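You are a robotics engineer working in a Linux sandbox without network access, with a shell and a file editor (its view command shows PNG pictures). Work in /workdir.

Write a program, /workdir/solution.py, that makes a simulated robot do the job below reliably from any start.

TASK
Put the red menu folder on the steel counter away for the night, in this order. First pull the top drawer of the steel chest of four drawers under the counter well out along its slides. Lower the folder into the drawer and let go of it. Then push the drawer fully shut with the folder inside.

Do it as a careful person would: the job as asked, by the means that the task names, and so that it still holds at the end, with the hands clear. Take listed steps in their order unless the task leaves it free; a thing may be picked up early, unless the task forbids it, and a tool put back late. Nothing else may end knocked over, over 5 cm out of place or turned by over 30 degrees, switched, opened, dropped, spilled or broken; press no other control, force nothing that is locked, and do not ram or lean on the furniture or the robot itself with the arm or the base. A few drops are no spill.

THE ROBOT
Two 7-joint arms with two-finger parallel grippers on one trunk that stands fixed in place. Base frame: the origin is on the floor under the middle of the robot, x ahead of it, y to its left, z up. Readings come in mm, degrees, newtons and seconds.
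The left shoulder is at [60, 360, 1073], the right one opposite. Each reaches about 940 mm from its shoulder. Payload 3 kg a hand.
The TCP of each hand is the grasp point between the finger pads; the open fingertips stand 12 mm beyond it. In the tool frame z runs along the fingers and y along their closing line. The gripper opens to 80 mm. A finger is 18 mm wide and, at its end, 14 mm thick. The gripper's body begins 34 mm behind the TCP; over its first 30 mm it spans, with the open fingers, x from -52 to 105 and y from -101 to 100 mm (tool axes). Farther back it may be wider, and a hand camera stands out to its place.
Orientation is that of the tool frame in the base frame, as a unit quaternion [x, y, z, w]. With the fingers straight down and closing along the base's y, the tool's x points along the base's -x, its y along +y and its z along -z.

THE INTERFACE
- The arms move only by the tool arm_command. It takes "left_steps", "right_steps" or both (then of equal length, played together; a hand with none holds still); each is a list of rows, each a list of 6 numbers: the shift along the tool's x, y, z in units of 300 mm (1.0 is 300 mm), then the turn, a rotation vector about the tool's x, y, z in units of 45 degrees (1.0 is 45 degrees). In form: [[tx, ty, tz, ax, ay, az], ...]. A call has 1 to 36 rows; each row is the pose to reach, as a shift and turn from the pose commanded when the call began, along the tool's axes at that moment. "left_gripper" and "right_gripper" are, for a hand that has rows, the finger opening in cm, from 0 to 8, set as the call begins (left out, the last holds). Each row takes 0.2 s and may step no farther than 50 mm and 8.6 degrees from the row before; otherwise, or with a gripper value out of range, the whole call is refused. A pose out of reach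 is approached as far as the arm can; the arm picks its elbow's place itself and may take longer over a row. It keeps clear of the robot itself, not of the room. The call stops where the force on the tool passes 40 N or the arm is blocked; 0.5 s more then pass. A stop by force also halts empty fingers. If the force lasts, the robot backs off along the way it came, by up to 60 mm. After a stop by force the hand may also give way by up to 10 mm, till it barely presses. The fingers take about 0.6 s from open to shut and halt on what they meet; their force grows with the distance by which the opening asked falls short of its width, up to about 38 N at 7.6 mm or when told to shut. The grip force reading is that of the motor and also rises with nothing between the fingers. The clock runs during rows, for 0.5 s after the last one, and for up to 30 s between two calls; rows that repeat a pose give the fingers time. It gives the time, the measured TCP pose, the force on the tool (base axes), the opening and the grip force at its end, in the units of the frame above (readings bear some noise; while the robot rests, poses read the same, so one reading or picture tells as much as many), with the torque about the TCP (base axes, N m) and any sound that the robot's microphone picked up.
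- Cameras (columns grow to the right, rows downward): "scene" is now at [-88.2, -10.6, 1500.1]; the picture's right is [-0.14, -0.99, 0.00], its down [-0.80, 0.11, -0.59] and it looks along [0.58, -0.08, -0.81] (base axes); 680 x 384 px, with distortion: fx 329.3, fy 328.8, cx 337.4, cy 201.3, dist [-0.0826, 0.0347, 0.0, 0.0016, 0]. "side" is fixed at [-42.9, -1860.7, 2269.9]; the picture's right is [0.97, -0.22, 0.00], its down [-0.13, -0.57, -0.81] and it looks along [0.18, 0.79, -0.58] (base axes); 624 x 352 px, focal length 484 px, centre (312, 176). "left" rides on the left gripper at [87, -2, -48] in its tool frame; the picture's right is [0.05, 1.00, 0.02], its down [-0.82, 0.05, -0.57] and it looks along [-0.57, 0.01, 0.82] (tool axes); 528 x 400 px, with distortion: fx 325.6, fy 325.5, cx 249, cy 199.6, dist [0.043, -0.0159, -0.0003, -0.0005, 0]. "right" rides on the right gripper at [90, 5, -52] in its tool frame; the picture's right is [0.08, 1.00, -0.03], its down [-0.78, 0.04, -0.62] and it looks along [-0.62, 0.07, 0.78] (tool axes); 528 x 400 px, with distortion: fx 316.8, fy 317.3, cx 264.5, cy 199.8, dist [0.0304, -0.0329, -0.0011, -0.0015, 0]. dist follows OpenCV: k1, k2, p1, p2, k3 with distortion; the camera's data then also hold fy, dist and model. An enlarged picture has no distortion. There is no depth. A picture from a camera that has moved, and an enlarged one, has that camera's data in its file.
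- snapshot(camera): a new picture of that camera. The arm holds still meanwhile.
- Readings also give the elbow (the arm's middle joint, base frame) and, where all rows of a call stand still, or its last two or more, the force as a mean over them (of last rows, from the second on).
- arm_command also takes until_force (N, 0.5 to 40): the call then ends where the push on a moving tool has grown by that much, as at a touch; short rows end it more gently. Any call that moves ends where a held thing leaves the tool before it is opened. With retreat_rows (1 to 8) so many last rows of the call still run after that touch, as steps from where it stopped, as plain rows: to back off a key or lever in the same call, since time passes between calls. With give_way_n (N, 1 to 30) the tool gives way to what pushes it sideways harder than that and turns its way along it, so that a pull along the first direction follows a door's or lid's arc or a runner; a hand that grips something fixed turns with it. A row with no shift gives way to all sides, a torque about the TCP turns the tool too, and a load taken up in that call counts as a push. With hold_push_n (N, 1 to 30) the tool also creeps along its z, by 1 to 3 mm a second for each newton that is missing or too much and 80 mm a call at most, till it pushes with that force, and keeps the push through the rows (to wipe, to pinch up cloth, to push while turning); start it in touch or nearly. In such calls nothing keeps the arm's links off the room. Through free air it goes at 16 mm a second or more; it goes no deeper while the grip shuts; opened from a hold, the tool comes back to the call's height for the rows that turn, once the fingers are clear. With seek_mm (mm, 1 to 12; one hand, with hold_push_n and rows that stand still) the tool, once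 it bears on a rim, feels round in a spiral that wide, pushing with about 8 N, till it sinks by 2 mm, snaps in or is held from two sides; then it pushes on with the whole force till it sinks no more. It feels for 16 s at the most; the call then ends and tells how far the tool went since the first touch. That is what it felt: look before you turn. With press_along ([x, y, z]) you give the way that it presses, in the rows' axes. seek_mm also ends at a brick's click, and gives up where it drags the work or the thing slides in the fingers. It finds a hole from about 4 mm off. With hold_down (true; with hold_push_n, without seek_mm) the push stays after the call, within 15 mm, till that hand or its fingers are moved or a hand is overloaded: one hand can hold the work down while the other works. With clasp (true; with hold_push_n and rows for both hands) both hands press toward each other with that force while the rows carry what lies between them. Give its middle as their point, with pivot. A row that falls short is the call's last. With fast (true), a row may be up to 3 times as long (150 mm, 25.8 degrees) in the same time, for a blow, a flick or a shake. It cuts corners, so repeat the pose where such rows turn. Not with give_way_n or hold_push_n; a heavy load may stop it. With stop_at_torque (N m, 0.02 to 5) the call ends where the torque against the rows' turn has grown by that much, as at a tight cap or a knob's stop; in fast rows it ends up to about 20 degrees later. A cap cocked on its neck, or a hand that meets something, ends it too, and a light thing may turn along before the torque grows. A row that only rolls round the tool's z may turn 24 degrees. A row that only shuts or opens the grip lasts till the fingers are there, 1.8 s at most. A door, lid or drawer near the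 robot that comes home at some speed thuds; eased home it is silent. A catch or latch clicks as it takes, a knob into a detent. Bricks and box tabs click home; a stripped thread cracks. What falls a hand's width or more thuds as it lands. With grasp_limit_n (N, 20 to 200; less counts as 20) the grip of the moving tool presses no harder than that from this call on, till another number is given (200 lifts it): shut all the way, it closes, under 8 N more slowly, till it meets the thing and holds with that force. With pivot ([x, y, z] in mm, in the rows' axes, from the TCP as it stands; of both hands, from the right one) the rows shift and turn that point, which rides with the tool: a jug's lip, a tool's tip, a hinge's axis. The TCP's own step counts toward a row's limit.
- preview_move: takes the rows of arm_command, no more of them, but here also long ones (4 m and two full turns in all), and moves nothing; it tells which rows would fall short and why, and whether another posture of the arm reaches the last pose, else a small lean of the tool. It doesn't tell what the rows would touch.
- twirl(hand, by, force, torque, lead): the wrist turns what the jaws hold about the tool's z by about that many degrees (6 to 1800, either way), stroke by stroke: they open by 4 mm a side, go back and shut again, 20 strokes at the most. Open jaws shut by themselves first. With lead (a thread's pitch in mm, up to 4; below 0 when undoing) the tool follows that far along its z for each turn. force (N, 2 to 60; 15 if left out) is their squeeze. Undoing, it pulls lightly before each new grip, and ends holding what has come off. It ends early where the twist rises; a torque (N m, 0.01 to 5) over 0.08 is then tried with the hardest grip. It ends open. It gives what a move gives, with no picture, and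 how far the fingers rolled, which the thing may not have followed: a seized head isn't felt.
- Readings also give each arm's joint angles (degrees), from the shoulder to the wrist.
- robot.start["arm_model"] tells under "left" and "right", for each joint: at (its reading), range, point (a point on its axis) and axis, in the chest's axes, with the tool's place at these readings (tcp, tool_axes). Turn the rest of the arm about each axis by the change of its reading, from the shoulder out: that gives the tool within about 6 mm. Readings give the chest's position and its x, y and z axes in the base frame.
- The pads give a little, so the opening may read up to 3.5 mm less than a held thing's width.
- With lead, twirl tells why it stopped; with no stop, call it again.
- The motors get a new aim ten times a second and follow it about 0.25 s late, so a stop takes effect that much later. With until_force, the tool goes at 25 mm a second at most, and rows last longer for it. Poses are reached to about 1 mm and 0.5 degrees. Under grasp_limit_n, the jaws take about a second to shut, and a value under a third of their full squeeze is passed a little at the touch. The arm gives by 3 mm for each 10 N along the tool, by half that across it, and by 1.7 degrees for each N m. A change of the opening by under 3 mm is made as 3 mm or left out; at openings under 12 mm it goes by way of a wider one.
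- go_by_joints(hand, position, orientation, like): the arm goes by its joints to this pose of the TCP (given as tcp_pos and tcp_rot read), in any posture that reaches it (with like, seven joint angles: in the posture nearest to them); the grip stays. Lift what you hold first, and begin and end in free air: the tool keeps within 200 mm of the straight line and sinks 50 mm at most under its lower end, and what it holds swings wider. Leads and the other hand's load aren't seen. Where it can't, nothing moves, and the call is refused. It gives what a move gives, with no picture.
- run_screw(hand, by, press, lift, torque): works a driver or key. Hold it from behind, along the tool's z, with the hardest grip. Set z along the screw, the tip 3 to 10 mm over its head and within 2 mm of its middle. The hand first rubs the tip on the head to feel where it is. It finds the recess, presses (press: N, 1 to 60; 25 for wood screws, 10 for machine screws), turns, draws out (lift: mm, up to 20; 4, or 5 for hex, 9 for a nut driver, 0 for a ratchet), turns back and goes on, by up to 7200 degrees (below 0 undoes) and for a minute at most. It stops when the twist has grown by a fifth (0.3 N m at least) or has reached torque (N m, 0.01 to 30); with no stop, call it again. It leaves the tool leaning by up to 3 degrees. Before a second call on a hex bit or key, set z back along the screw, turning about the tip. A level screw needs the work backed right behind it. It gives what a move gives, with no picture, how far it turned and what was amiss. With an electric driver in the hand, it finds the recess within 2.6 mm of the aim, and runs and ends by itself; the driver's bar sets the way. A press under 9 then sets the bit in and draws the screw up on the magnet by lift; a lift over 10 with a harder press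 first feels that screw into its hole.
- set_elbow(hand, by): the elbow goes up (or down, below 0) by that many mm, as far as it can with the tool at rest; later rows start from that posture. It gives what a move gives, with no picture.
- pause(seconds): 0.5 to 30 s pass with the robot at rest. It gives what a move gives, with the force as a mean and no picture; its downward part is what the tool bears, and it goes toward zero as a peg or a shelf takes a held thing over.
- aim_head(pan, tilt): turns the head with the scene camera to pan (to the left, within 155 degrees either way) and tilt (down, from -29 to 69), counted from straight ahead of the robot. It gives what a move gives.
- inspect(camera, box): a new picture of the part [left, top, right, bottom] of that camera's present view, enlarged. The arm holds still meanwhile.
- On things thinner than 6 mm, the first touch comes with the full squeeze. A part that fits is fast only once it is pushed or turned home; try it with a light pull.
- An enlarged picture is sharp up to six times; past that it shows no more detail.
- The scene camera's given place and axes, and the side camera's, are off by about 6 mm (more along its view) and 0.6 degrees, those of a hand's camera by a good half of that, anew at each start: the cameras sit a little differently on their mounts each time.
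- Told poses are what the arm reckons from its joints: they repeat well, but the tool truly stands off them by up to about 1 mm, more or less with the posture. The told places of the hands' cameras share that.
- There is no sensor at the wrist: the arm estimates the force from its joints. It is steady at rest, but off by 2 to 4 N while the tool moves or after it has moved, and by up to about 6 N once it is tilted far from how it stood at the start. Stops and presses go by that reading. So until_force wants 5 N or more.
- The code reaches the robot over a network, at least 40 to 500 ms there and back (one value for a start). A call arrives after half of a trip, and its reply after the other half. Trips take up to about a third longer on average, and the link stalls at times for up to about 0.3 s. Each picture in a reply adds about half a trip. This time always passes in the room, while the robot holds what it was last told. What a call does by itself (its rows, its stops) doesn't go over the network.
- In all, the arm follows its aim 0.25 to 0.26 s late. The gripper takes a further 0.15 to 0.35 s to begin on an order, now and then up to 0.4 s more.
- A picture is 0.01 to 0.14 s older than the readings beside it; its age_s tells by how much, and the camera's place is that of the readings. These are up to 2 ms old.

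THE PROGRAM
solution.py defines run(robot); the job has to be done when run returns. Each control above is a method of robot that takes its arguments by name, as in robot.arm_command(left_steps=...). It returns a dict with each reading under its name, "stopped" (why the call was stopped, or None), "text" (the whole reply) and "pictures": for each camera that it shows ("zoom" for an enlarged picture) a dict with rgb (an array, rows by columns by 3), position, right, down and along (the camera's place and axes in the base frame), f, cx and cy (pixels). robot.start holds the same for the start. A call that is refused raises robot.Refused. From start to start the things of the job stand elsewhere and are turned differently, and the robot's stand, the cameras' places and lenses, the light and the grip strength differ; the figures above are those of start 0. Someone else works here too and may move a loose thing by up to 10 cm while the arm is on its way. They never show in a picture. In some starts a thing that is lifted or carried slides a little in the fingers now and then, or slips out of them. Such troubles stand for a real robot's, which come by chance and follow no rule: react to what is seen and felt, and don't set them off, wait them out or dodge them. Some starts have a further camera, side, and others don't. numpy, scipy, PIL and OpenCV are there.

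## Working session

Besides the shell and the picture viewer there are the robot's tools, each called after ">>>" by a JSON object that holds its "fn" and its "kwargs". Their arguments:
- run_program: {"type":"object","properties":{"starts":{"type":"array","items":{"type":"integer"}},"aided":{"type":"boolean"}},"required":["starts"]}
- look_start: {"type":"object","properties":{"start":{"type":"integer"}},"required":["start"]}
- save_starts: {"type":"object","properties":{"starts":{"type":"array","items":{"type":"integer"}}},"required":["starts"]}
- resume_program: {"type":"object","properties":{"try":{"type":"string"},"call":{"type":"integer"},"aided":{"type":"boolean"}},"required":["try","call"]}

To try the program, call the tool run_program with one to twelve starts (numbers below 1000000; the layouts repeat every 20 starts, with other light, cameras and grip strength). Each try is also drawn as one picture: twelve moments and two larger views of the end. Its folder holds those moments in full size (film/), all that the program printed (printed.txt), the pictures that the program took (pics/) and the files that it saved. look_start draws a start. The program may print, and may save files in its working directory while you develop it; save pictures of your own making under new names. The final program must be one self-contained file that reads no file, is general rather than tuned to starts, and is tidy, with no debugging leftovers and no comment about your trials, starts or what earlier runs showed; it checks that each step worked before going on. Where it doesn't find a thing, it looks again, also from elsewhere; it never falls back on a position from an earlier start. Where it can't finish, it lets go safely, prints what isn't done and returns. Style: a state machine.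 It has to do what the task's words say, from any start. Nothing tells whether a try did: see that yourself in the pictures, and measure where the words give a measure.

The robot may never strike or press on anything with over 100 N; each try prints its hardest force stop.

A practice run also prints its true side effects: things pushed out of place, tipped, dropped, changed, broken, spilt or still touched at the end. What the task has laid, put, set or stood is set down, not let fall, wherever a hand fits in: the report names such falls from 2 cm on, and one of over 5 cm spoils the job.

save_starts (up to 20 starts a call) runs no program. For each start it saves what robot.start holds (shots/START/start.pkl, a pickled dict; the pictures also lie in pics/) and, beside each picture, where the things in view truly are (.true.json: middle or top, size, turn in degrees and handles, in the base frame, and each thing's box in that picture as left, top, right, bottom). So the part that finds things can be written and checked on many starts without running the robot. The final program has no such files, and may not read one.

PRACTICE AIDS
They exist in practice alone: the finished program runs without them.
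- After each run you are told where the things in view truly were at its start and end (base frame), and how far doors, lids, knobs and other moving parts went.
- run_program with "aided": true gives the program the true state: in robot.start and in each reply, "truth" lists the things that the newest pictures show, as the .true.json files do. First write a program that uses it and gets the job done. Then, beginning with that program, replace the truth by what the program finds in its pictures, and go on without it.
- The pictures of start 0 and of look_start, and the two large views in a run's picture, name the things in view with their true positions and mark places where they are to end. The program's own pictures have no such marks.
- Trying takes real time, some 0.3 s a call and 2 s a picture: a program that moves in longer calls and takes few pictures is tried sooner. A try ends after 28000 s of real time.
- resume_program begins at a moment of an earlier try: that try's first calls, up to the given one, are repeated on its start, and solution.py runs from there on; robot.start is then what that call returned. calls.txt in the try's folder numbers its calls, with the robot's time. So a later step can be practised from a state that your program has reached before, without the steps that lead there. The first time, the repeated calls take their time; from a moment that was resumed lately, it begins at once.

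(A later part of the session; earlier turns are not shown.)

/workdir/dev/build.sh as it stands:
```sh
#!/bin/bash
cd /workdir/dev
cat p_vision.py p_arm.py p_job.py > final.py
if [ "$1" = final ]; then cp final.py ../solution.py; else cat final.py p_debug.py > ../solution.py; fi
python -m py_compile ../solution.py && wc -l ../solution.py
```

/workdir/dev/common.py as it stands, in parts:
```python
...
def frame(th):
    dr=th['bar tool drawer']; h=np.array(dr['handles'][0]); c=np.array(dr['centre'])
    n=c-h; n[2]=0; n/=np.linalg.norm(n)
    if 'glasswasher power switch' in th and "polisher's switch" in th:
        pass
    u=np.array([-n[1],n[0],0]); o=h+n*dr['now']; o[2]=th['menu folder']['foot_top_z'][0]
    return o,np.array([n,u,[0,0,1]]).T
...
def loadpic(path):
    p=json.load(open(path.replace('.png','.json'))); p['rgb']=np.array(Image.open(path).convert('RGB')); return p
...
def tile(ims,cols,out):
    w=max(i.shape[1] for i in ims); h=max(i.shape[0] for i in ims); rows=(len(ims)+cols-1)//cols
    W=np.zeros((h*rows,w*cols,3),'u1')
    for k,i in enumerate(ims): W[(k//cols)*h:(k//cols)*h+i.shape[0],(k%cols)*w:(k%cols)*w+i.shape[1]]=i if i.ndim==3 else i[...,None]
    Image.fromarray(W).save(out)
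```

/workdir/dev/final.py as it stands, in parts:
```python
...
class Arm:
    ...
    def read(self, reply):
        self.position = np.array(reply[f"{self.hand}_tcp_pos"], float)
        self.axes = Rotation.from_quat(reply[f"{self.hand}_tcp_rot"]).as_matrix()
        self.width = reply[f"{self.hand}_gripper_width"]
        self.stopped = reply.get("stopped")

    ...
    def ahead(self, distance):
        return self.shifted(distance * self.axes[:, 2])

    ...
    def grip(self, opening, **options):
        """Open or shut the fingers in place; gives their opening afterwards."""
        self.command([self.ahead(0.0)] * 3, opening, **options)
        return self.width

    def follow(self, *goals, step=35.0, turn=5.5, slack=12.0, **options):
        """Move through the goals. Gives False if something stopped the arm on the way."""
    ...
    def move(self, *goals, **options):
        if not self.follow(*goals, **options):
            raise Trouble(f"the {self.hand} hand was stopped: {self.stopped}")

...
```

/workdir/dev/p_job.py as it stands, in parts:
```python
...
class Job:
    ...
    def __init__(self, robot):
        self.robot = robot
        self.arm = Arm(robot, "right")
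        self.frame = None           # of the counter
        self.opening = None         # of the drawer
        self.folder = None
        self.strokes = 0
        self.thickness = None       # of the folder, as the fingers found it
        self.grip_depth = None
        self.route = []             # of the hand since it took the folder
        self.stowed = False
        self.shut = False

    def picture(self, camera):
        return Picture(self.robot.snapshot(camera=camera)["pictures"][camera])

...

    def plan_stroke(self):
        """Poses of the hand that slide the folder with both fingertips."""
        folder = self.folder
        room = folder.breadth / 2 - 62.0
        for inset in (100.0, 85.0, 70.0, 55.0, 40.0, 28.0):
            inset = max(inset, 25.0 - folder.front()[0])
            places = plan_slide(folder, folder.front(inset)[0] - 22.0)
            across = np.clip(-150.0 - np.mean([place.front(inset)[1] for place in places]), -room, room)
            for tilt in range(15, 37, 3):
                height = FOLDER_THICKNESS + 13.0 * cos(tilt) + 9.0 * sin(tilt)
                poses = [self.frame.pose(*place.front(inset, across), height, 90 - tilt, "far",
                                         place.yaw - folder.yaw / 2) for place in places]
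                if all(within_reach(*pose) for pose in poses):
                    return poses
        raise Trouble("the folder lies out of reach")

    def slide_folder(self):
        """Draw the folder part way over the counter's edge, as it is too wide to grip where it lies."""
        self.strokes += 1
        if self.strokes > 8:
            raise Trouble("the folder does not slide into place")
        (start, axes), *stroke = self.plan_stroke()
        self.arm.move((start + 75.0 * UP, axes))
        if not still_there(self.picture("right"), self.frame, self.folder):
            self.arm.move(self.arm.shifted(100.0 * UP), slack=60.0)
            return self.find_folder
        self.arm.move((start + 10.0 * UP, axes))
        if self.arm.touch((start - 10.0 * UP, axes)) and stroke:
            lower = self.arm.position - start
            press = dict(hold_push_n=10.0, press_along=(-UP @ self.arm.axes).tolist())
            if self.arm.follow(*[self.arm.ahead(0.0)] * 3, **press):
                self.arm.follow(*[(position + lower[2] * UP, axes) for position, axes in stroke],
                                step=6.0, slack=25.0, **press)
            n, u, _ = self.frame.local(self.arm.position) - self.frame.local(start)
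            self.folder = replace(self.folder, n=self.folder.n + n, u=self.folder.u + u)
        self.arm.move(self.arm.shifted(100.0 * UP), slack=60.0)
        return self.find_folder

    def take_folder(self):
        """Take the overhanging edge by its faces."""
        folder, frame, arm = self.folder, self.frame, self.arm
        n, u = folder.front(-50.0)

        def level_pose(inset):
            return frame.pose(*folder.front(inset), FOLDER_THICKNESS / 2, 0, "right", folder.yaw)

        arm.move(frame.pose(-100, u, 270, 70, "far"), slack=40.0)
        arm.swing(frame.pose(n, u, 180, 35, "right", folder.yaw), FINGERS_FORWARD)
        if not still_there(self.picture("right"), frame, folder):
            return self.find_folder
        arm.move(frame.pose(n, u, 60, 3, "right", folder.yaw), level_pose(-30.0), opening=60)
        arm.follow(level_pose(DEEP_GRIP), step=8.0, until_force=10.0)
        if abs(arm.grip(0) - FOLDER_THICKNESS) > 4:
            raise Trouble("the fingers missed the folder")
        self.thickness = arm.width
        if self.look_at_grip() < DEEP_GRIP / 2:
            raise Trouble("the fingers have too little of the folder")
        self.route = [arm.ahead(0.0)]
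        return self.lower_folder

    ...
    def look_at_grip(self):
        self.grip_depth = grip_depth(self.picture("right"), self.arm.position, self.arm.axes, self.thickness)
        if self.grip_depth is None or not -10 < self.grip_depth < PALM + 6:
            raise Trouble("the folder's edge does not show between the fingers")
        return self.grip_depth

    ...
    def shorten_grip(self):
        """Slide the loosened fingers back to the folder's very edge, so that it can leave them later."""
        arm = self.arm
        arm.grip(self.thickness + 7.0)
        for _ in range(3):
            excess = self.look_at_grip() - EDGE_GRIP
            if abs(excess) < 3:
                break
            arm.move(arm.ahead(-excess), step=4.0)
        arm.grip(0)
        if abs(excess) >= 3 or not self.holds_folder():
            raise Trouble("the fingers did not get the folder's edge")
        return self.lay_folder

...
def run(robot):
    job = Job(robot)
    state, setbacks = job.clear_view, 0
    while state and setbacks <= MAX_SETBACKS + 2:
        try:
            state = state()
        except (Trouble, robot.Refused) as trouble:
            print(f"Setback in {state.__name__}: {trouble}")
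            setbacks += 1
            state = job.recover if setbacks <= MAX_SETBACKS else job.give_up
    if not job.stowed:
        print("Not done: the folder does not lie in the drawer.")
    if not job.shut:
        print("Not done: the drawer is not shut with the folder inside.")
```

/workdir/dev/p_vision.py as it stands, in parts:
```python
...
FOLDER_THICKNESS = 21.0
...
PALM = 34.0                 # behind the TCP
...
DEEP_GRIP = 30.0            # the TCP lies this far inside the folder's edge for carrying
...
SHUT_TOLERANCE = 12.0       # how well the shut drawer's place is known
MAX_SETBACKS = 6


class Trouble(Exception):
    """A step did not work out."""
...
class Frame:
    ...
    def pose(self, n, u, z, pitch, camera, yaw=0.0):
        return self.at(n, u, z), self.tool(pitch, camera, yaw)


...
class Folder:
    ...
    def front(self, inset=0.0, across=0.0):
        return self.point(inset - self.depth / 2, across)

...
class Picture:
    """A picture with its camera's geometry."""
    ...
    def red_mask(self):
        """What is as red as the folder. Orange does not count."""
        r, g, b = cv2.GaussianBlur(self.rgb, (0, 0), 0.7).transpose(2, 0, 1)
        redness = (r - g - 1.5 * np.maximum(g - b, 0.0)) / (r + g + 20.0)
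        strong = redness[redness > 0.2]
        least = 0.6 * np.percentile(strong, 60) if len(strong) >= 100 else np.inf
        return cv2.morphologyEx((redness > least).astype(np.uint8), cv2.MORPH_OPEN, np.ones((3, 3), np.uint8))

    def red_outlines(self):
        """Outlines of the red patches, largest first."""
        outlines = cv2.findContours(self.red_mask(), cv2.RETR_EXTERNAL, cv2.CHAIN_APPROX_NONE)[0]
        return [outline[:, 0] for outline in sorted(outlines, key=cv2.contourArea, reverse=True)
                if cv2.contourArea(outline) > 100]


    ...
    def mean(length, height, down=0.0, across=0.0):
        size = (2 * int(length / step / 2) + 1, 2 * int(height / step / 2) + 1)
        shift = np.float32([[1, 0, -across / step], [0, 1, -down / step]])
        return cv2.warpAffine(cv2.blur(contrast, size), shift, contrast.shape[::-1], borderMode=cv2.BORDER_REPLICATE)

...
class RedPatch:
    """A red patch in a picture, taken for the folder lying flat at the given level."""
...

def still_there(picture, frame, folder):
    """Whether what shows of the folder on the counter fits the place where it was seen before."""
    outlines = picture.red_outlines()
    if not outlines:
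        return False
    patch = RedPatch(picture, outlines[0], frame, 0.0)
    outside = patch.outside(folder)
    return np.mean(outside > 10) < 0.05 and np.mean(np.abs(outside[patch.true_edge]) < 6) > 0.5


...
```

```bash
cd /workdir/dev && python - <<'E'
import re
v=open('p_vision.py').read()
v=v.replace('''def still_there(picture, frame, folder):
    """Whether what shows of the folder on the counter fits the place where it was seen before."""
    outlines = picture.red_outlines()
    if not outlines:
        return False
    patch = RedPatch(picture, outlines[0], frame, 0.0)
    outside = patch.outside(folder)
    return np.mean(outside > 10) < 0.05 and np.mean(np.abs(outside[patch.true_edge]) < 6) > 0.5
''','''def still_there(picture, frame, folder, tolerance, share):
    """Whether that share of the folder's outline fits the place on the counter where it was seen before."""
    outlines = picture.red_outlines()
    if not outlines:
        return False
    patch = RedPatch(picture, outlines[0], frame, 0.0)
    outside = patch.outside(folder)
    fitting = np.abs(outside[patch.true_edge]) < tolerance
    return np.mean(outside > tolerance) < 0.12 and fitting.sum() > share * len(fitting)
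''')
v=v.replace('''MAX_SETBACKS = 6
''','''MAX_SETBACKS = 6
MAX_STEPS = 90
''')
open('p_vision.py','w').write(v)
j=open('p_job.py').read()
j=j.replace('''        self.folder = None
        self.strokes = 0
''','''        self.folder = None
        self.doubted = None         # a place of the folder that a close look did not bear out
        self.strokes = 0
''')
j=j.replace('''    def plan_stroke(self):''','''    def folder_moved(self, tolerance, share):
        """A last, close look before touching the folder. Two looks from above that agree outweigh it."""
        if self.doubted and np.linalg.norm(self.doubted.front() - self.folder.front()) < 5:
            return False
        if still_there(self.picture("right"), self.frame, self.folder, tolerance, share):
            return False
        self.doubted = self.folder
        return True

    def plan_stroke(self):''')
j=j.replace('''        if not still_there(self.picture("right"), self.frame, self.folder):
''','''        if self.folder_moved(tolerance=8.0, share=0.5):
''')
j=j.replace('''        if not still_there(self.picture("right"), frame, folder):
            return self.find_folder
        arm.move(frame.pose(n, u, 60, 3, "right", folder.yaw), level_pose(-30.0), opening=60)
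        arm.follow(level_pose(DEEP_GRIP), step=8.0, until_force=10.0)
        if abs(arm.grip(0) - FOLDER_THICKNESS) > 4:
            raise Trouble("the fingers missed the folder")
        self.thickness = arm.width
        if self.look_at_grip() < DEEP_GRIP / 2:
            raise Trouble("the fingers have too little of the folder")
''','''        if self.folder_moved(tolerance=18.0, share=0.75):
            return self.find_folder
        arm.move(frame.pose(n, u, 60, 3, "right", folder.yaw), level_pose(-30.0), opening=60)
        arm.move(level_pose(0.0), step=8.0, until_force=10.0)
        # From any nearer, the camera does not see the edge.
        edge = arm.ahead(-self.look_at_grip())[0]
        arm.follow(arm.ahead(DEEP_GRIP - self.grip_depth), step=8.0, until_force=10.0)
        if abs(arm.grip(0) - FOLDER_THICKNESS) > 4:
            raise Trouble("the fingers missed the folder")
        self.thickness, self.grip_depth = arm.width, (arm.position - edge) @ arm.axes[:, 2]
        if self.grip_depth < DEEP_GRIP / 2:
            raise Trouble("the fingers have too little of the folder")
''')
j=j.replace('''        self.thickness = None       # of the folder, as the fingers found it
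''','''        self.thickness = FOLDER_THICKNESS
''')
j=j.replace('''not -10 < self.grip_depth < PALM + 6''','''not -25 < self.grip_depth < PALM''')
j=j.replace('''        arm.grip(self.thickness + 7.0)
        for _''','''        arm.grip(self.thickness + 7.0)
        arm.move(arm.ahead(-self.grip_depth / 3), step=4.0)
        for _''')
j=j.replace('''    while state and setbacks <= MAX_SETBACKS + 2:
        try:
            state = state()
        except (Trouble, robot.Refused) as trouble:
            print(f"Setback in {state.__name__}: {trouble}")
            setbacks += 1
            state = job.recover if setbacks <= MAX_SETBACKS else job.give_up
''','''    for steps_left in range(MAX_STEPS, 0, -1):
        try:
            state = state()
        except (Trouble, robot.Refused) as trouble:
            print(f"Setback in {state.__name__}: {trouble}")
            setbacks += 1
            state = job.recover
        if state is None or setbacks > MAX_SETBACKS + 2:
            break
        if setbacks > MAX_SETBACKS or steps_left <= 3:
            state = job.give_up
''')
open('p_job.py','w').write(j)
E
./build.sh
```

```text
978 ../solution.py
```

>>> {"fn": "run_program", "kwargs": {"starts": [35,49,5,7,8,10,11,12], "aided": true}}

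```text
start 35: the program ran to its end; ended at 154 s after 80 calls; force stops 0; side effects: none; picture: runs/038_start35/film.png
truly, at the start (base frame, mm): bar tool drawer middle [992.0, -11.0, 701.0], slid to 0.0 (shut 0.0, open 484.0); menu folder middle [895.0, -156.0, 868.0], turned -19.0 degrees; polisher's switch middle [827.0, 134.0, 900.0], turned to -0.0 degrees (shut 0.0, open 50.0); highball glass middle [890.0, -327.0, 930.0], turned -143.0 degrees; glasswasher power switch middle [773.0, -371.0, 764.0], turned to 50.0 degrees (shut 0.0, open 50.0); polishing brush middle [952.0, 123.0, 1031.0], turned to 0.0 degrees (shut 0.0, open 360.0)
truly, at the end (base frame, mm): bar tool drawer middle [992.0, -11.0, 701.0], slid to 0.0 (shut 0.0, open 484.0); menu folder middle [1155.0, -81.0, 665.0], turned -6.0 degrees
truly, parts that move: bar tool drawer slides from 0 (shut) to 484 (open) mm: 0 at the start, 0 to 399.2 on the way, 0 at the end; polisher's switch turns from 0 (shut) to 50 (open) degrees: -0 at the start, -0 to -0 on the way, -0 at the end; glasswasher power switch turns from 0 (shut) to 50 (open) degrees: 50 at the start, 50 to 50 on the way, 50 at the end; polishing brush turns from 0 (shut) to 360 (open) degrees: 0 at the start, 0 to 0 on the way, 0 at the end; glasswasher programme dial turns from 0 (shut) to 90 (open) degrees: -0 at the start, -0 to -0 on the way, -0 at the end; coaster drawer slides from 0 (shut) to 484 (open) mm: 0 at the start, 0 to 0 on the way, 0 at the end; cloth drawer slides from 0 (shut) to 484 (open) mm: 0 at the start, 0 to 0 on the way, 0 at the end; lid of the olive well turns from 0 (shut) to 95 (open) degrees: -0 at the start, -0 to -0 on the way, -0 at the end

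start 49: the program ran to its end; ended at 298 s after 143 calls; force stops 0; side effects: none; picture: runs/038_start49/film.png
truly, at the start (base frame, mm): bar tool drawer middle [758.0, -123.0, 702.0], slid to 61.3 (shut 0.0, open 484.0); menu folder middle [701.0, -254.0, 869.0], turned 152.0 degrees; highball glass middle [469.0, -293.0, 931.0], turned -130.0 degrees; tumbler middle [547.0, -430.0, 911.0], turned 95.0 degrees; polishing brush middle [854.0, -35.0, 1032.0], turned to 0.0 degrees (shut 0.0, open 360.0); vinegar bottle middle [909.0, -415.0, 1209.0], turned 27.0 degrees; beer glass middle [374.0, -427.0, 933.0], turned 65.0 degrees; polisher's switch middle [763.0, 51.0, 901.0], turned to -0.0 degrees (shut 0.0, open 50.0); lid of the cherry well middle [823.0, -498.0, 921.0], turned to -0.0 degrees (shut 0.0, open 95.0); lid of the olive well middle [891.0, -425.0, 921.0], turned to -0.0 degrees (shut 0.0, open 95.0); olive middle [875.0, -432.0, 873.0], turned 91.0 degrees; olive oil bottle middle [992.0, -342.0, 1209.0], turned 27.0 degrees; lid of the onion well middle [754.0, -571.0, 921.0], turned to -0.0 degrees (shut 0.0, open 95.0); glasswasher power switch middle [408.0, -313.0, 765.0], turned to 50.0 degrees (shut 0.0, open 50.0); cherry middle [848.0, -512.0, 873.0], turned -61.0 degrees; olive middle [914.0, -438.0, 873.0], turned -155.0 degrees
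truly, at the end (base frame, mm): bar tool drawer middle [543.0, 78.0, 702.0], slid to 356.7 (shut 0.0, open 484.0); menu folder middle [610.0, -47.0, 666.0], turned 137.0 degrees; bar tool drawer top [625.0, 1.0, 655.0], turned -133.0 degrees; beer glass middle [374.0, -427.0, 933.0], turned 65.0 degrees; highball glass middle [469.0, -293.0, 931.0], turned -130.0 degrees; tumbler middle [547.0, -430.0, 911.0], turned 95.0 degrees; orange middle [271.0, -538.0, 893.0], turned 93.0 degrees; orange middle [348.0, -603.0, 893.0], turned 91.0 degrees; orange middle [406.0, -728.0, 893.0], turned -10.0 degrees
truly, parts that move: bar tool drawer slides from 0 (shut) to 484 (open) mm: 61.3 at the start, 61.2 to 357.2 on the way, 356.7 at the end; polishing brush turns from 0 (shut) to 360 (open) degrees: 0 at the start, 0 to 0 on the way, 0 at the end; polisher's switch turns from 0 (shut) to 50 (open) degrees: -0 at the start, -0 to -0 on the way, -0 at the end; lid of the cherry well turns from 0 (shut) to 95 (open) degrees: -0 at the start, -0 to -0 on the way, -0 at the end; lid of the olive well turns from 0 (shut) to 95 (open) degrees: -0 at the start, -0 to -0 on the way, -0 at the end; lid of the onion well turns from 0 (shut) to 95 (open) degrees: -0 at the start, -0 to -0 on the way, -0 at the end; glasswasher power switch turns from 0 (shut) to 50 (open) degrees: 50 at the start, 50 to 50 on the way, 50 at the end; glasswasher programme dial turns from 0 (shut) to 90 (open) degrees: -0 at the start, -0 to -0 on the way, -0 at the end
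Setback in find_folder: the folder is not in sight on the counter
Setback in find_folder: the folder is not in sight on the counter
Setback in find_folder: the folder is not in sight on the counter
Setback in find_folder: the folder is not in sight on the counter
Setback in find_folder: the folder is not in sight on the counter
Setback in find_folder: the folder is not in sight on the counter
Setback in find_folder: the folder is not in sight on the counter
Not done: the folder does not lie in the drawer.
Not done: the drawer is not shut with the folder inside.

start 5: the program ran to its end; ended at 151 s after 80 calls; force stops 1, the hardest at 40 N; side effects: none; picture: runs/038_start5/film.png
truly, at the start (base frame, mm): bar tool drawer middle [857.0, -130.0, 700.0], slid to 54.3 (shut 0.0, open 484.0); menu folder middle [821.0, -223.0, 866.0], turned -4.0 degrees; polisher's switch middle [745.0, 9.0, 899.0], turned to -0.0 degrees (shut 0.0, open 50.0); highball glass middle [752.0, -516.0, 928.0], turned -148.0 degrees
truly, at the end (base frame, mm): bar tool drawer middle [911.0, -134.0, 700.0], slid to -0.0 (shut 0.0, open 484.0); menu folder middle [1078.0, -177.0, 664.0], turned -4.0 degrees
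truly, parts that move: bar tool drawer slides from 0 (shut) to 484 (open) mm: 54.3 at the start, 0 to 401.2 on the way, -0 at the end; polisher's switch turns from 0 (shut) to 50 (open) degrees: -0 at the start, -0 to -0 on the way, -0 at the end; polishing brush turns from 0 (shut) to 360 (open) degrees: 0 at the start, 0 to 0 on the way, 0 at the end; glasswasher power switch turns from 0 (shut) to 50 (open) degrees: 50 at the start, 50 to 50 on the way, 50 at the end; glasswasher programme dial turns from 0 (shut) to 90 (open) degrees: -0 at the start, -0 to -0 on the way, -0 at the end; coaster drawer slides from 0 (shut) to 484 (open) mm: 0 at the start, 0 to 0 on the way, 0 at the end; lid of the olive well turns from 0 (shut) to 95 (open) degrees: -0 at the start, -0 to -0 on the way, -0 at the end; lid of the cherry well turns from 0 (shut) to 95 (open) degrees: -0 at the start, -0 to -0 on the way, -0 at the end

start 7: the program ran to its end; ended at 154 s after 68 calls; force stops 0; side effects: menu folder was dropped, not set down; menu folder was let fall 13 cm into its place; picture: runs/038_start7/film.png
truly, at the start (base frame, mm): bar tool drawer middle [840.0, 24.0, 711.0], slid to 96.5 (shut 0.0, open 484.0); menu folder middle [857.0, -83.0, 878.0], turned 4.0 degrees; highball glass middle [797.0, -340.0, 940.0], turned -115.0 degrees; glasswasher power switch middle [756.0, -356.0, 774.0], turned to 50.0 degrees (shut 0.0, open 50.0); polisher's switch middle [757.0, 152.0, 910.0], turned to -0.0 degrees (shut 0.0, open 50.0); beer glass middle [879.0, -484.0, 942.0], turned 113.0 degrees; tumbler middle [945.0, -374.0, 920.0], turned 122.0 degrees; polishing brush middle [882.0, 154.0, 1041.0], turned to 0.0 degrees (shut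 0.0, open 360.0); glasswasher programme dial middle [763.0, -456.0, 767.0], turned to -0.0 degrees (shut 0.0, open 90.0)
truly, at the end (base frame, mm): bar tool drawer middle [936.0, 25.0, 711.0], slid to -0.0 (shut 0.0, open 484.0); menu folder middle [924.0, -26.0, 675.0], turned 4.0 degrees
truly, parts that move: bar tool drawer slides from 0 (shut) to 484 (open) mm: 96.5 at the start, -0 to 394.9 on the way, -0 at the end; glasswasher power switch turns from 0 (shut) to 50 (open) degrees: 50 at the start, 50 to 50 on the way, 50 at the end; polisher's switch turns from 0 (shut) to 50 (open) degrees: -0 at the start, -0 to -0 on the way, -0 at the end; polishing brush turns from 0 (shut) to 360 (open) degrees: 0 at the start, 0 to 0 on the way, 0 at the end; glasswasher programme dial turns from 0 (shut) to 90 (open) degrees: -0 at the start, -0 to -0 on the way, -0 at the end; coaster drawer slides from 0 (shut) to 484 (open) mm: 0 at the start, 0 to 0 on the way, 0 at the end; lid of the olive well turns from 0 (shut) to 95 (open) degrees: -0 at the start, -0 to -0 on the way, -0 at the end; lid of the cherry well turns from 0 (shut) to 95 (open) degrees: -0 at the start, -0 to -0 on the way, -0 at the end
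Setback in lower_folder: the right hand was stopped: stopped in row 16 (right hand): the held thing left the tool; the commanded pose is now the measured one

start 8: the program ran to its end; ended at 246 s after 130 calls; force stops 0; side effects: none; picture: runs/038_start8/film.png
truly, at the start (base frame, mm): bar tool drawer middle [890.0, 22.0, 699.0], slid to 0.0 (shut 0.0, open 484.0); menu folder middle [793.0, -77.0, 865.0], turned 1.0 degrees; polishing brush middle [836.0, 151.0, 1028.0], turned to 0.0 degrees (shut 0.0, open 360.0); polisher's switch middle [711.0, 149.0, 897.0], turned to -0.0 degrees (shut 0.0, open 50.0); highball glass middle [753.0, -332.0, 927.0], turned -168.0 degrees; beer glass middle [729.0, -524.0, 930.0], turned 96.0 degrees; glasswasher power switch middle [710.0, -359.0, 762.0], turned to 50.0 degrees (shut 0.0, open 50.0); tumbler middle [877.0, -338.0, 907.0], turned 128.0 degrees; glasswasher programme dial middle [717.0, -459.0, 755.0], turned to -0.0 degrees (shut 0.0, open 90.0)
truly, at the end (base frame, mm): bar tool drawer middle [493.0, 15.0, 699.0], slid to 397.7 (shut 0.0, open 484.0); menu folder middle [741.0, -85.0, 865.0], turned 1.0 degrees; bar tool drawer top [606.0, 17.0, 652.0], turned -89.0 degrees
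truly, parts that move: bar tool drawer slides from 0 (shut) to 484 (open) mm: 0 at the start, 0 to 397.9 on the way, 397.7 at the end; polishing brush turns from 0 (shut) to 360 (open) degrees: 0 at the start, 0 to 0 on the way, 0 at the end; polisher's switch turns from 0 (shut) to 50 (open) degrees: -0 at the start, -0 to -0 on the way, -0 at the end; glasswasher power switch turns from 0 (shut) to 50 (open) degrees: 50 at the start, 50 to 50 on the way, 50 at the end; glasswasher programme dial turns from 0 (shut) to 90 (open) degrees: -0 at the start, -0 to -0 on the way, -0 at the end; coaster drawer slides from 0 (shut) to 484 (open) mm: 0 at the start, 0 to 0 on the way, 0 at the end; cloth drawer slides from 0 (shut) to 484 (open) mm: 0 at the start, 0 to 0 on the way, 0 at the end; lid of the olive well turns from 0 (shut) to 95 (open) degrees: -0 at the start, -0 to -0 on the way, -0 at the end
Setback in take_folder: the folder's edge does not show between the fingers
Setback in take_folder: the folder's edge does not show between the fingers
Setback in take_folder: the folder's edge does not show between the fingers
Setback in take_folder: the folder's edge does not show between the fingers
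Setback in take_folder: the folder's edge does not show between the fingers
Setback in take_folder: the folder's edge does not show between the fingers
Setback in take_folder: the folder's edge does not show between the fingers
Not done: the folder does not lie in the drawer.
Not done: the drawer is not shut with the folder inside.

start 10: the program ran to its end; ended at 180 s after 81 calls; force stops 1, the hardest at 47 N; side effects: none; picture: runs/038_start10/film.png
truly, at the start (base frame, mm): bar tool drawer middle [839.0, -158.0, 709.0], slid to 0.0 (shut 0.0, open 484.0); menu folder middle [721.0, -271.0, 876.0], turned -47.0 degrees; highball glass middle [515.0, -314.0, 938.0], turned 154.0 degrees; polisher's switch middle [794.0, 57.0, 908.0], turned to -0.0 degrees (shut 0.0, open 50.0); polishing brush middle [888.0, -27.0, 1039.0], turned to 0.0 degrees (shut 0.0, open 360.0); beer glass middle [471.0, -515.0, 940.0], turned 142.0 degrees; glasswasher power switch middle [447.0, -314.0, 772.0], turned to 50.0 degrees (shut 0.0, open 50.0); tumbler middle [603.0, -560.0, 918.0], turned 84.0 degrees; lid of the cherry well middle [865.0, -491.0, 928.0], turned to -0.0 degrees (shut 0.0, open 95.0); lid of the olive well middle [932.0, -416.0, 928.0], turned to -0.0 degrees (shut 0.0, open 95.0); lid of the onion well middle [799.0, -565.0, 928.0], turned to -0.0 degrees (shut 0.0, open 95.0); glasswasher programme dial middle [385.0, -392.0, 765.0], turned to -0.0 degrees (shut 0.0, open 90.0); onion middle [826.0, -577.0, 880.0], turned 10.0 degrees; lid of the caper berry well middle [732.0, -639.0, 928.0], turned to -0.0 degrees (shut 0.0, open 95.0); garnish caddy middle [770.0, -607.0, 895.0], turned -132.0 degrees
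truly, at the end (base frame, mm): bar tool drawer middle [839.0, -158.0, 709.0], slid to 0.0 (shut 0.0, open 484.0); menu folder middle [957.0, -324.0, 673.0], turned -42.0 degrees; beer glass middle [471.0, -515.0, 940.0], turned 142.0 degrees; highball glass middle [515.0, -314.0, 938.0], turned 154.0 degrees; orange middle [370.0, -578.0, 900.0], turned 99.0 degrees; orange middle [270.0, -544.0, 900.0], turned 3.0 degrees; tumbler middle [603.0, -560.0, 918.0], turned 84.0 degrees
truly, parts that move: bar tool drawer slides from 0 (shut) to 484 (open) mm: 0 at the start, 0 to 400.5 on the way, 0 at the end; polisher's switch turns from 0 (shut) to 50 (open) degrees: -0 at the start, -0 to -0 on the way, -0 at the end; polishing brush turns from 0 (shut) to 360 (open) degrees: 0 at the start, 0 to 0 on the way, 0 at the end; glasswasher power switch turns from 0 (shut) to 50 (open) degrees: 50 at the start, 50 to 50 on the way, 50 at the end; lid of the cherry well turns from 0 (shut) to 95 (open) degrees: -0 at the start, -0 to -0 on the way, -0 at the end; lid of the olive well turns from 0 (shut) to 95 (open) degrees: -0 at the start, -0 to -0 on the way, -0 at the end; lid of the onion well turns from 0 (shut) to 95 (open) degrees: -0 at the start, -0 to -0 on the way, -0 at the end; glasswasher programme dial turns from 0 (shut) to 90 (open) degrees: -0 at the start, -0 to -0 on the way, -0 at the end
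Setback in release_folder: the right hand was stopped: stopped in row 20 (right hand): the force on the tool passed its limit at 47 N (the readings are from after the stop); the commanded pose is now the measured one

start 11: the program ran to its end; ended at 187 s after 89 calls; force stops 2, the hardest at 40 N; side effects: none; picture: runs/038_start11/film.png
truly, at the start (base frame, mm): bar tool drawer middle [880.0, -30.0, 701.0], slid to 35.1 (shut 0.0, open 484.0); menu folder middle [828.0, -183.0, 868.0], turned -6.0 degrees; polisher's switch middle [740.0, 101.0, 900.0], turned to -0.0 degrees (shut 0.0, open 50.0); polishing brush middle [865.0, 100.0, 1031.0], turned to 0.0 degrees (shut 0.0, open 360.0); highball glass middle [792.0, -380.0, 930.0], turned -107.0 degrees; glasswasher power switch middle [725.0, -407.0, 764.0], turned to 50.0 degrees (shut 0.0, open 50.0)
truly, at the end (base frame, mm): bar tool drawer middle [915.0, -31.0, 701.0], slid to -0.0 (shut 0.0, open 484.0); menu folder middle [1082.0, -87.0, 665.0], turned 0.0 degrees
truly, parts that move: bar tool drawer slides from 0 (shut) to 484 (open) mm: 35.1 at the start, -0 to 399.4 on the way, -0 at the end; polisher's switch turns from 0 (shut) to 50 (open) degrees: -0 at the start, -0 to -0 on the way, -0 at the end; polishing brush turns from 0 (shut) to 360 (open) degrees: 0 at the start, 0 to 0 on the way, 0 at the end; glasswasher power switch turns from 0 (shut) to 50 (open) degrees: 50 at the start, 50 to 50 on the way, 50 at the end; glasswasher programme dial turns from 0 (shut) to 90 (open) degrees: -0 at the start, -0 to -0 on the way, -0 at the end; coaster drawer slides from 0 (shut) to 484 (open) mm: 0 at the start, 0 to 0 on the way, 0 at the end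; lid of the olive well turns from 0 (shut) to 95 (open) degrees: -0 at the start, -0 to -0 on the way, -0 at the end; lid of the cherry well turns from 0 (shut) to 95 (open) degrees: -0 at the start, -0 to -0 on the way, -0 at the end

start 12: the program ran to its end; ended at 258 s after 127 calls; force stops 0; side effects: none; picture: runs/038_start12/film.png
truly, at the start (base frame, mm): bar tool drawer middle [834.0, 141.0, 699.0], slid to 56.1 (shut 0.0, open 484.0); menu folder middle [884.0, 22.0, 865.0], turned 6.0 degrees; highball glass middle [761.0, -237.0, 928.0], turned -83.0 degrees; polisher's switch middle [705.0, 263.0, 898.0], turned to -0.0 degrees (shut 0.0, open 50.0); tumbler middle [857.0, -258.0, 908.0], turned 129.0 degrees; polishing brush middle [830.0, 271.0, 1029.0], turned to 0.0 degrees (shut 0.0, open 360.0); glasswasher power switch middle [725.0, -244.0, 762.0], turned to 50.0 degrees (shut 0.0, open 50.0); beer glass middle [807.0, -405.0, 930.0], turned -171.0 degrees
truly, at the end (base frame, mm): bar tool drawer middle [494.0, 121.0, 699.0], slid to 396.0 (shut 0.0, open 484.0); menu folder middle [708.0, -3.0, 865.0], turned 4.0 degrees; bar tool drawer top [607.0, 127.0, 652.0], turned -87.0 degrees
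truly, parts that move: bar tool drawer slides from 0 (shut) to 484 (open) mm: 56.1 at the start, 56.1 to 396 on the way, 396 at the end; polisher's switch turns from 0 (shut) to 50 (open) degrees: -0 at the start, -0 to -0 on the way, -0 at the end; polishing brush turns from 0 (shut) to 360 (open) degrees: 0 at the start, 0 to 0 on the way, 0 at the end; glasswasher power switch turns from 0 (shut) to 50 (open) degrees: 50 at the start, 50 to 50 on the way, 50 at the end; coaster drawer slides from 0 (shut) to 484 (open) mm: 0 at the start, 0 to 0 on the way, 0 at the end; lid of the olive well turns from 0 (shut) to 95 (open) degrees: -0 at the start, -0 to -0 on the way, -0 at the end; lid of the cherry well turns from 0 (shut) to 95 (open) degrees: -0 at the start, -0 to -0 on the way, -0 at the end; lid of the onion well turns from 0 (shut) to 95 (open) degrees: -0 at the start, -0 to -0 on the way, -0 at the end
Setback in measure_chest: the top handle does not show from the front
Setback in take_folder: the folder's edge does not show between the fingers
Setback in take_folder: the folder's edge does not show between the fingers
Setback in take_folder: the folder's edge does not show between the fingers
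Setback in take_folder: the folder's edge does not show between the fingers
Setback in take_folder: the folder's edge does not show between the fingers
Setback in take_folder: the folder's edge does not show between the fingers
Not done: the folder does not lie in the drawer.
Not done: the drawer is not shut with the folder inside.
```

```bash
cd /workdir/runs; for s in 8 12; do grep -n "STATE take_folder" -B3 -A7 038_start$s/log.txt | head -11 | cut -c1-250; done; grep -n "STATE take_folder" -A16 038_start7/log.txt | cut -c1-250; ls 038_start8/pics/*.png | head -14;  ls 038_start12/pics/*.png | head -20
```

```text
49-   35 t67 R  5 [ -48.6 -106.5  268.3] pitch 50 F [3.3 1.2 0.1] w 79.9 g 0.2 q [  17   -2    9  126  -40   25 -123] {'right_gripper': 8.0}   
50-   36 snapshot {'camera': 'right'}  folder [  74.2 -104.3   10.4] yaw -0 tilt 0 size [279.0, 199.0, 21.0] drawer 397.7
51-  => folder [  76.8 -102.8] yaw 0.2 size 274.3 193.6
52:STATE take_folder
53-   37 t68 R  4 [ -98.3 -103.3  269.7] pitch 70 F [ 2.7  2.1 -0.1] w 79.9 g 0.1 q [  21   -6    9  123  -12   46 -144]    | in tool [ 72.   3. 303.] tilt 0 foot -1 D397.7
54-   38 go_by_joints   folder [  74.2 -104.3   10.4] yaw -0 tilt 0 size [279.0, 199.0, 21.0] drawer 397.7
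55-   39 snapshot {'camera': 'right'}  folder [  74.2 -104.3   10.4] yaw -0 tilt 0 size [279.0, 199.0, 21.0] drawer 397.7
56-   40 t76 R  8 [ -90.1 -103.3   10.1] pitch -0 F [ 3.4  1.9 -0.8] w 60.1 g 0.0 q [  30   30    9  136 -144   82   79] {'right_gripper': 6.0}   | in tool [  2.   0. 164.] tilt 0 foot -1 D397.7
57-   41 t78 R  4 [ -60.4 -103.7    9.5] pitch 0 F [ 4.1  2.2 -0.7] w 60.1 g 0.1 q [  28   32    8  132 -145   79   78] {'until_force': 10.0}   | in tool [  1.  -1. 135.] tilt 0 foot -1 D397.7
58-   42 snapshot {'camera': 'right'}  folder [  74.2 -104.3   10.4] yaw -0 tilt 0 size [279.0, 199.0, 21.0] drawer 397.7 opener [-121.  215.] 79
59-  => grip depth None
66-   46 t95 R  5 [ -40.6 -124.2  270.5] pitch 50 F [ 0.4 -1.5  1.5] w 80.0 g 0.0 q [  30    7    4  113  -41   30 -119] {'right_gripper': 8.0}   
67-   47 snapshot {'camera': 'right'}  folder [  35.7 -135.9   10.4] yaw 0 tilt 0 size [297.0, 204.0, 21.0] drawer 396.0
68-  => folder [  37.1 -139.2] yaw 0.4 size 286.5 196.4
69:STATE take_folder
70-   48 t97 R  4 [ -96.3 -141.   270.9] pitch 70 F [-0.1  0.3  0.6] w 80.0 g 0.1 q [  28    2    8  113  -15   48 -140]    | in tool [ 34.  -4. 290.] tilt 0 foot 0 D396.0
71-   49 go_by_joints   folder [  35.7 -135.9   10.4] yaw 0 tilt 0 size [297.0, 204.0, 21.0] drawer 396.0
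72-   50 snapshot {'camera': 'right'}  folder [  35.7 -135.9   10.4] yaw 0 tilt 0 size [297.0, 204.0, 21.0] drawer 396.0
73-   51 t105 R  8 [-137.1 -142.    10.6] pitch 0 F [ 0.4 -0.8  0.9] w 60.1 g 0.1 q [  37   31   11  135 -137   83   76] {'right_gripper': 6.0}   | in tool [ -5.  -0. 173.] tilt 0 foot 0 D396.0
74-   52 t107 R  4 [-106.6 -140.7   11.5] pitch 0 F [-1.   0.5  1.8] w 60.1 g 0.0 q [  36   33    9  131 -140   80   75] {'until_force': 10.0}   | in tool [ -3.   1. 142.] tilt 0 foot 0 D396.0
75-   53 snapshot {'camera': 'right'}  folder [  35.7 -135.9   10.4] yaw 0 tilt 0 size [297.0, 204.0, 21.0] drawer 396.0 opener [-138.  168.] -49
76-  => grip depth None
52:STATE take_folder
53-   37 t80 R  4 [ -94.9 -116.5  269. ] pitch 70 F [-1.2  0.6  2.2] w 80.0 g 0.1 q [  20    0    7  114  -12   48 -147]    | in tool [ 74.  -4. 302.] tilt 0 foot 0 D394.9
54-   38 go_by_joints   folder [  80.  -113.9   11.4] yaw 2 tilt 0 size [290.0, 204.0, 21.0] drawer 394.9
55-   39 snapshot {'camera': 'right'}  folder [  80.  -113.9   11.4] yaw 2 tilt 0 size [290.0, 204.0, 21.0] drawer 394.9
56-   40 t88 R  8 [ -89.8 -113.2   10.8] pitch -0 F [-2.1 -0.1  1.5] w 60.0 g 0.1 q [  26   31    8  131 -150   76   78] {'right_gripper': 6.0}   | in tool [  5.  -1. 170.] tilt 0 foot 0 D394.9
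57-   41 t91 R  4 [ -60.4 -112.6    9.2] pitch 0 F [ 0.1 -0.8  1.7] w 60.0 g 0.1 q [  25   33    7  126 -151   73   77] {'until_force': 10.0}   | in tool [  5.  -3. 140.] tilt 0 foot 0 D394.9
58-   42 snapshot {'camera': 'right'}  folder [  80.  -113.9   11.4] yaw 2 tilt 0 size [290.0, 204.0, 21.0] drawer 394.9 opener [-150.  213.] 90
59-  => grip depth -0.8298739985469399
60-   43 t93 R  4 [ -29.1 -112.7   10. ] pitch 0 F [-0.2 -0.8  3.3] w 60.0 g 0.1 q [  24   36    6  121 -152   70   76] {'until_force': 10.0}   | in tool [  4.  -2. 111.] tilt 0 foot 0 D394.9
61-   44 t95 R  3 [ -28.7 -112.8   11.4] pitch 0 F [-1.3  0.1  5.6] w 21.2 g 28.0 q [  24   36    6  121 -152   70   76] {'right_gripper': 0.0}   | in tool [  4.  -0. 111.] tilt 0 foot 0 D394.9
62-STATE lower_folder
63-   45 t99 R 18 [-195.3  -45.5   72.6] pitch 46 F [0.6 1.3 1.1] w 0.0 g 20.6 q [ 25   9  12 134 -92  26  28]  row 16 (right hand): the held thing left the tool; the commanded pose is n ['heard: thud'] | in tool [  3. 165. 193.] tilt 3 foot -202 D39
64-STATE recover
65-   46 t101 R  5 [-195.   -45.9  200.5] pitch 46 F [-0.1  0.4  1.9] w 0.0 g 20.8 q [ 25  -7  13 136 -62  27  -2]    | in tool [  3. 260. 294.] tilt 0 foot -202 D393.3
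66-   47 go_by_joints   folder [-180.6  -50.2 -191.6] yaw 3 tilt 0 size [290.0, 204.0, 21.0] drawer 393.3
67-STATE take_stock
68-   48 snapshot {'camera': 'scene'}  folder [-180.6  -50.2 -191.6] yaw 3 tilt 0 size [290.0, 204.0, 21.0] drawer 393.3
038_start8/pics/000_left.png
038_start8/pics/000_right.png
038_start8/pics/000_scene.png
038_start8/pics/000_side.png
038_start8/pics/005_scene.png
038_start8/pics/008_right.png
038_start8/pics/011_right.png
038_start8/pics/032_scene.png
038_start8/pics/036_right.png
038_start8/pics/038_right.png
038_start8/pics/047_right.png
038_start8/pics/051_right.png
038_start8/pics/054_right.png
038_start8/pics/061_scene.png
038_start12/pics/000_left.png
038_start12/pics/000_right.png
038_start12/pics/000_scene.png
038_start12/pics/000_side.png
038_start12/pics/005_scene.png
038_start12/pics/009_right.png
038_start12/pics/011_right.png
038_start12/pics/019_scene.png
038_start12/pics/022_right.png
038_start12/pics/025_right.png
038_start12/pics/046_scene.png
038_start12/pics/050_right.png
038_start12/pics/052_right.png
038_start12/pics/061_right.png
038_start12/pics/065_right.png
038_start12/pics/069_right.png
038_start12/pics/075_scene.png
038_start12/pics/079_right.png
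038_start12/pics/083_right.png
038_start12/pics/086_right.png
```

```bash
cd /workdir/runs; grep -n "STATE lower_folder" -A32 038_start49/log.txt | cut -c1-250; grep -n "STATE lay_folder" -A14 038_start10/log.txt | cut -c1-250;  ls 038_start49/pics/*scene.png
```

```text
62:STATE lower_folder
63-   45 t110 R 19 [-193.   -49.7   15.4] pitch 50 F [ 0.   1.3 -2. ] w 21.8 g 44.9 q [ 32  34  28 108 -60  69  48]    | in tool [ -3.   0. 113.] tilt 50 foot -186 D356.8
64-   46 t112 R  4 [-192.9  -49.9    0.8] pitch 50 F [ 2.1  2.6 -2.4] w 21.8 g 45.3 q [ 33  35  28 108 -62  68  49] {'until_force': 10.0}   | in tool [ -4.   0. 114.] tilt 50 foot -201 D356.8
65-STATE shorten_grip
66-   47 t114 R  3 [-192.9  -49.7    0.1] pitch 50 F [ 1.   1.7 -0.9] w 28.9 g 0.6 q [ 33  35  28 108 -62  68  49] {'right_gripper': 2.88}   | in tool [ -4.   3. 115.] tilt 50 foot -203 D356.7
67-   48 t116 R  3 [-199.4  -49.8    8.1] pitch 50 F [ 1.8  2.1 -2.2] w 28.9 g 0.0 q [ 33  34  28 108 -61  69  49]    | in tool [ -4.   2. 124.] tilt 50 foot -203 D356.7
68-   49 snapshot {'camera': 'right'}  folder [-121.6  -45.3  -88.6] yaw 1 tilt 50 size [279.0, 206.0, 22.0] drawer 356.7 opener [-147.  169.] -49
69-  => grip depth 18.031409553315928
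70-   50 t119 R  5 [-209.5  -49.4   20.1] pitch 50 F [ 2.2  2.3 -1.2] w 28.9 g 0.1 q [ 34  34  29 107 -60  70  48]    | in tool [ -3.   2. 140.] tilt 50 foot -203 D356.6
71-   51 snapshot {'camera': 'right'}  folder [-121.6  -45.3  -88.6] yaw 1 tilt 50 size [279.0, 206.0, 22.0] drawer 356.6 opener [-146.  168.] -49
72-  => grip depth 2.0699634902445276
73-   52 t121 R  3 [-209.7  -49.4   19.8] pitch 50 F [ 1.6  2.3 -0.1] w 21.4 g 44.8 q [ 34  34  29 107 -59  71  48] {'right_gripper': 0.0}   | in tool [ -4.   0. 140.] tilt 50 foot -203 D356.6
74-STATE lay_folder
75-   53 t123 R  5 [-127.2  -49.4  -28.1] pitch 31 F [ 0.1  1.6 -3.2] w 21.4 g 45.0 q [ 39  42  19 105 -74  78  56]    | in tool [ -3.   1. 140.] tilt 32 foot -184 D356.6
76-   54 t126 R 10 [-106.1  -50.5  -63.2] pitch 27 F [ 1.5  1.4 -3.1] w 21.4 g 44.4 q [ 41  47  16 102 -78  80  59] {'until_force': 10.0}   | in tool [ -4.   1. 140.] tilt 27 foot -200 D356.6
77-STATE release_folder
78-   55 t129 R  3 [-106.3  -50.7  -62.9] pitch 27 F [ 1.7  1.1 -1.9] w 80.0 g 0.1 q [ 41  47  16 102 -78  80  58] {'right_gripper': 8.0}   | in tool [ -5.  16. 141.] tilt 22 foot -203 D356.6
79-   56 t134 R 22 [-109.1  -48.4 -158.3] pitch 60 F [ 0.6  1.  -0.3] w 80.0 g 0.1 q [ 24  53  23 103 -73  51  52]    | in tool [ -2. -81.  86.] tilt 0 foot -203 D356.7
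80-   57 t138 R 10 [-138.6  -48.9 -157.9] pitch 60 F [ 2.9  1.3 -0.9] w 80.0 g 0.0 q [ 26  53  24 103 -72  52  53]    | in tool [  -2. -106.  101.] tilt 0 foot -203 D356.7
81-   58 t140 R  8 [-137.7  -47.6   91.8] pitch 70 F [ 1.4  1.9 -0.6] w 80.0 g 0.0 q [  8  24  43 112 -43  59  27]    | in tool [ -3. -38. 315.] tilt 0 foot -203 D356.7
82-   59 go_by_joints   folder [   4.3  -45.4 -191.6] yaw 0 tilt 0 size [279.0, 206.0, 22.0] drawer 356.7
83-STATE take_stock
84-   60 snapshot {'camera': 'scene'}  folder [   4.3  -45.4 -191.6] yaw 0 tilt 0 size [279.0, 206.0, 22.0] drawer 356.7
85-  => seen opening 346 believed 350
86-STATE find_folder
87-   61 go_by_joints   folder [   4.3  -45.4 -191.6] yaw 0 tilt 0 size [279.0, 206.0, 22.0] drawer 356.7
88-   62 t150 R  5 [  18.2 -136.   272.2] pitch 50 F [ 0.4  1.6 -1. ] w 80.0 g 0.0 q [-44 -23  73 124 -20  52 -97] {'right_gripper': 8.0}   
89-   63 snapshot {'camera': 'right'}  folder [   4.3  -45.4 -191.6] yaw 0 tilt 0 size [279.0, 206.0, 22.0] drawer 356.7
90-   64 t152 R  3 [ -71.2 -135.8  270.4] pitch 50 F [ 2.8  2.7 -0.1] w 80.0 g 0.1 q [-35 -29  72 125 -14  58 -93] {'right_gripper': 8.0}   
91-   65 snapshot {'camera': 'right'}  folder [   4.3  -45.4 -191.6] yaw 0 tilt 0 size [279.0, 206.0, 22.0] drawer 356.7
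92-   66 t155 R  5 [  78.1 -225.3  273.2] pitch 50 F [1.2 1.8 0.1] w 80.0 g 0.0 q [ -32  -30   51  138  -18   43 -107] {'right_gripper': 8.0}   
93-   67 snapshot {'camera': 'right'}  folder [   4.3  -45.4 -191.6] yaw 0 tilt 0 size [279.0, 206.0, 22.0] drawer 356.7
94-   68 t158 R  4 [  79.7 -106.7  270.2] pitch 50 F [ 0.6  2.2 -0.2] w 80.0 g 0.0 q [-69 -16  93 116 -28  51 -95] {'right_gripper': 8.0}   
74:STATE lay_folder
75-   53 t110 R  5 [-139.8  -46.6  -30.6] pitch 32 F [-2.7  0.5 -7.3] w 21.6 g 35.9 q [ 23  50  39 100 -87  89  54]    | in tool [ -0.  -1. 140.] tilt 32 foot -188 D400.1
76-   54 t113 R 10 [-121.   -46.9  -64.6] pitch 26 F [-1.9  0.  -6.8] w 21.6 g 35.9 q [ 25  55  36  97 -92  92  56] {'until_force': 10.0}   | in tool [ -0.  -1. 140.] tilt 26 foot -199 D400.1
77-STATE release_folder
78-   55 t115 R  3 [-120.5  -46.8  -64.6] pitch 26 F [-2.5  0.4 -5.5] w 79.6 g 0.7 q [ 25  55  36  97 -92  92  56] {'right_gripper': 8.0}   | in tool [ -0.  16. 140.] tilt 21 foot -203 D400.1
79-   56 t120 R 22 [-128.4  -46.1 -149.6] pitch 49 F [-2.5  1.3 -3.6] w 79.6 g 0.1 q [ 16  62  39  96 -90  73  54]  row 20 (right hand): the force on the tool passed its limit at 47 N (the r  | in tool [  -1. -109.  152.] tilt 0 foot -203 D370.0
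80-STATE recover
81-   57 t121 R  3 [-127.2  -46.5 -149.8] pitch 49 F [-2.1  1.5 -3. ] w 79.6 g 0.1 q [ 16  62  39  96 -90  73  54] {'right_gripper': 8.0}   | in tool [  -1. -108.  152.] tilt 0 foot -203 D370.0
82-   58 t123 R  6 [-163.7  -47.2 -108.7] pitch 48 F [-0.  -0.7 -3.4] w 79.6 g 0.2 q [ 17  58  42  99 -86  76  54]    | in tool [  -1. -107.  205.] tilt 0 foot -203 D372.5
83-   59 t126 R 10 [-163.2  -47.5  200.8] pitch 49 F [-2.1 -0.2 -4.7] w 79.6 g 0.0 q [  4  29  60 100 -64  88  32]    | in tool [ -3.  98. 436.] tilt 0 foot -203 D373.0
84-   60 go_by_joints   folder [  51.5  -43.8 -191.6] yaw -0 tilt 0 size [282.0, 208.0, 22.0] drawer 373.0
85-STATE take_stock
86-   61 snapshot {'camera': 'scene'}  folder [  51.5  -43.8 -191.6] yaw -0 tilt 0 size [282.0, 208.0, 22.0] drawer 373.0
87-  => seen opening 375 believed 401
88-STATE close_drawer
038_start49/pics/000_scene.png
038_start49/pics/005_scene.png
038_start49/pics/033_scene.png
038_start49/pics/080_scene.png
038_start49/pics/094_scene.png
038_start49/pics/108_scene.png
038_start49/pics/121_scene.png
038_start49/pics/134_scene.png
038_start49/pics/147_scene.png
038_start49/pics/160_scene.png
```

```bash
cd /workdir/dev && python - <<'E'
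from common import *
exec(open('/workdir/dev/p_vision.py').read())
R='/workdir/runs/'
ps=[loadpic(R+p) for p in ('038_start8/pics/054_right.png','038_start12/pics/069_right.png','038_start49/pics/080_scene.png')]
ims=[]
for p in ps: ims+=[p['rgb'],Picture(p).red_mask()*255]
ims+=[loadpic(R+'038_start12/pics/009_right.png')['rgb'],loadpic(R+'038_start12/pics/011_right.png')['rgb']]
tile(ims,2,'/tmp/t.png')
E
```

```text
(no output)
```

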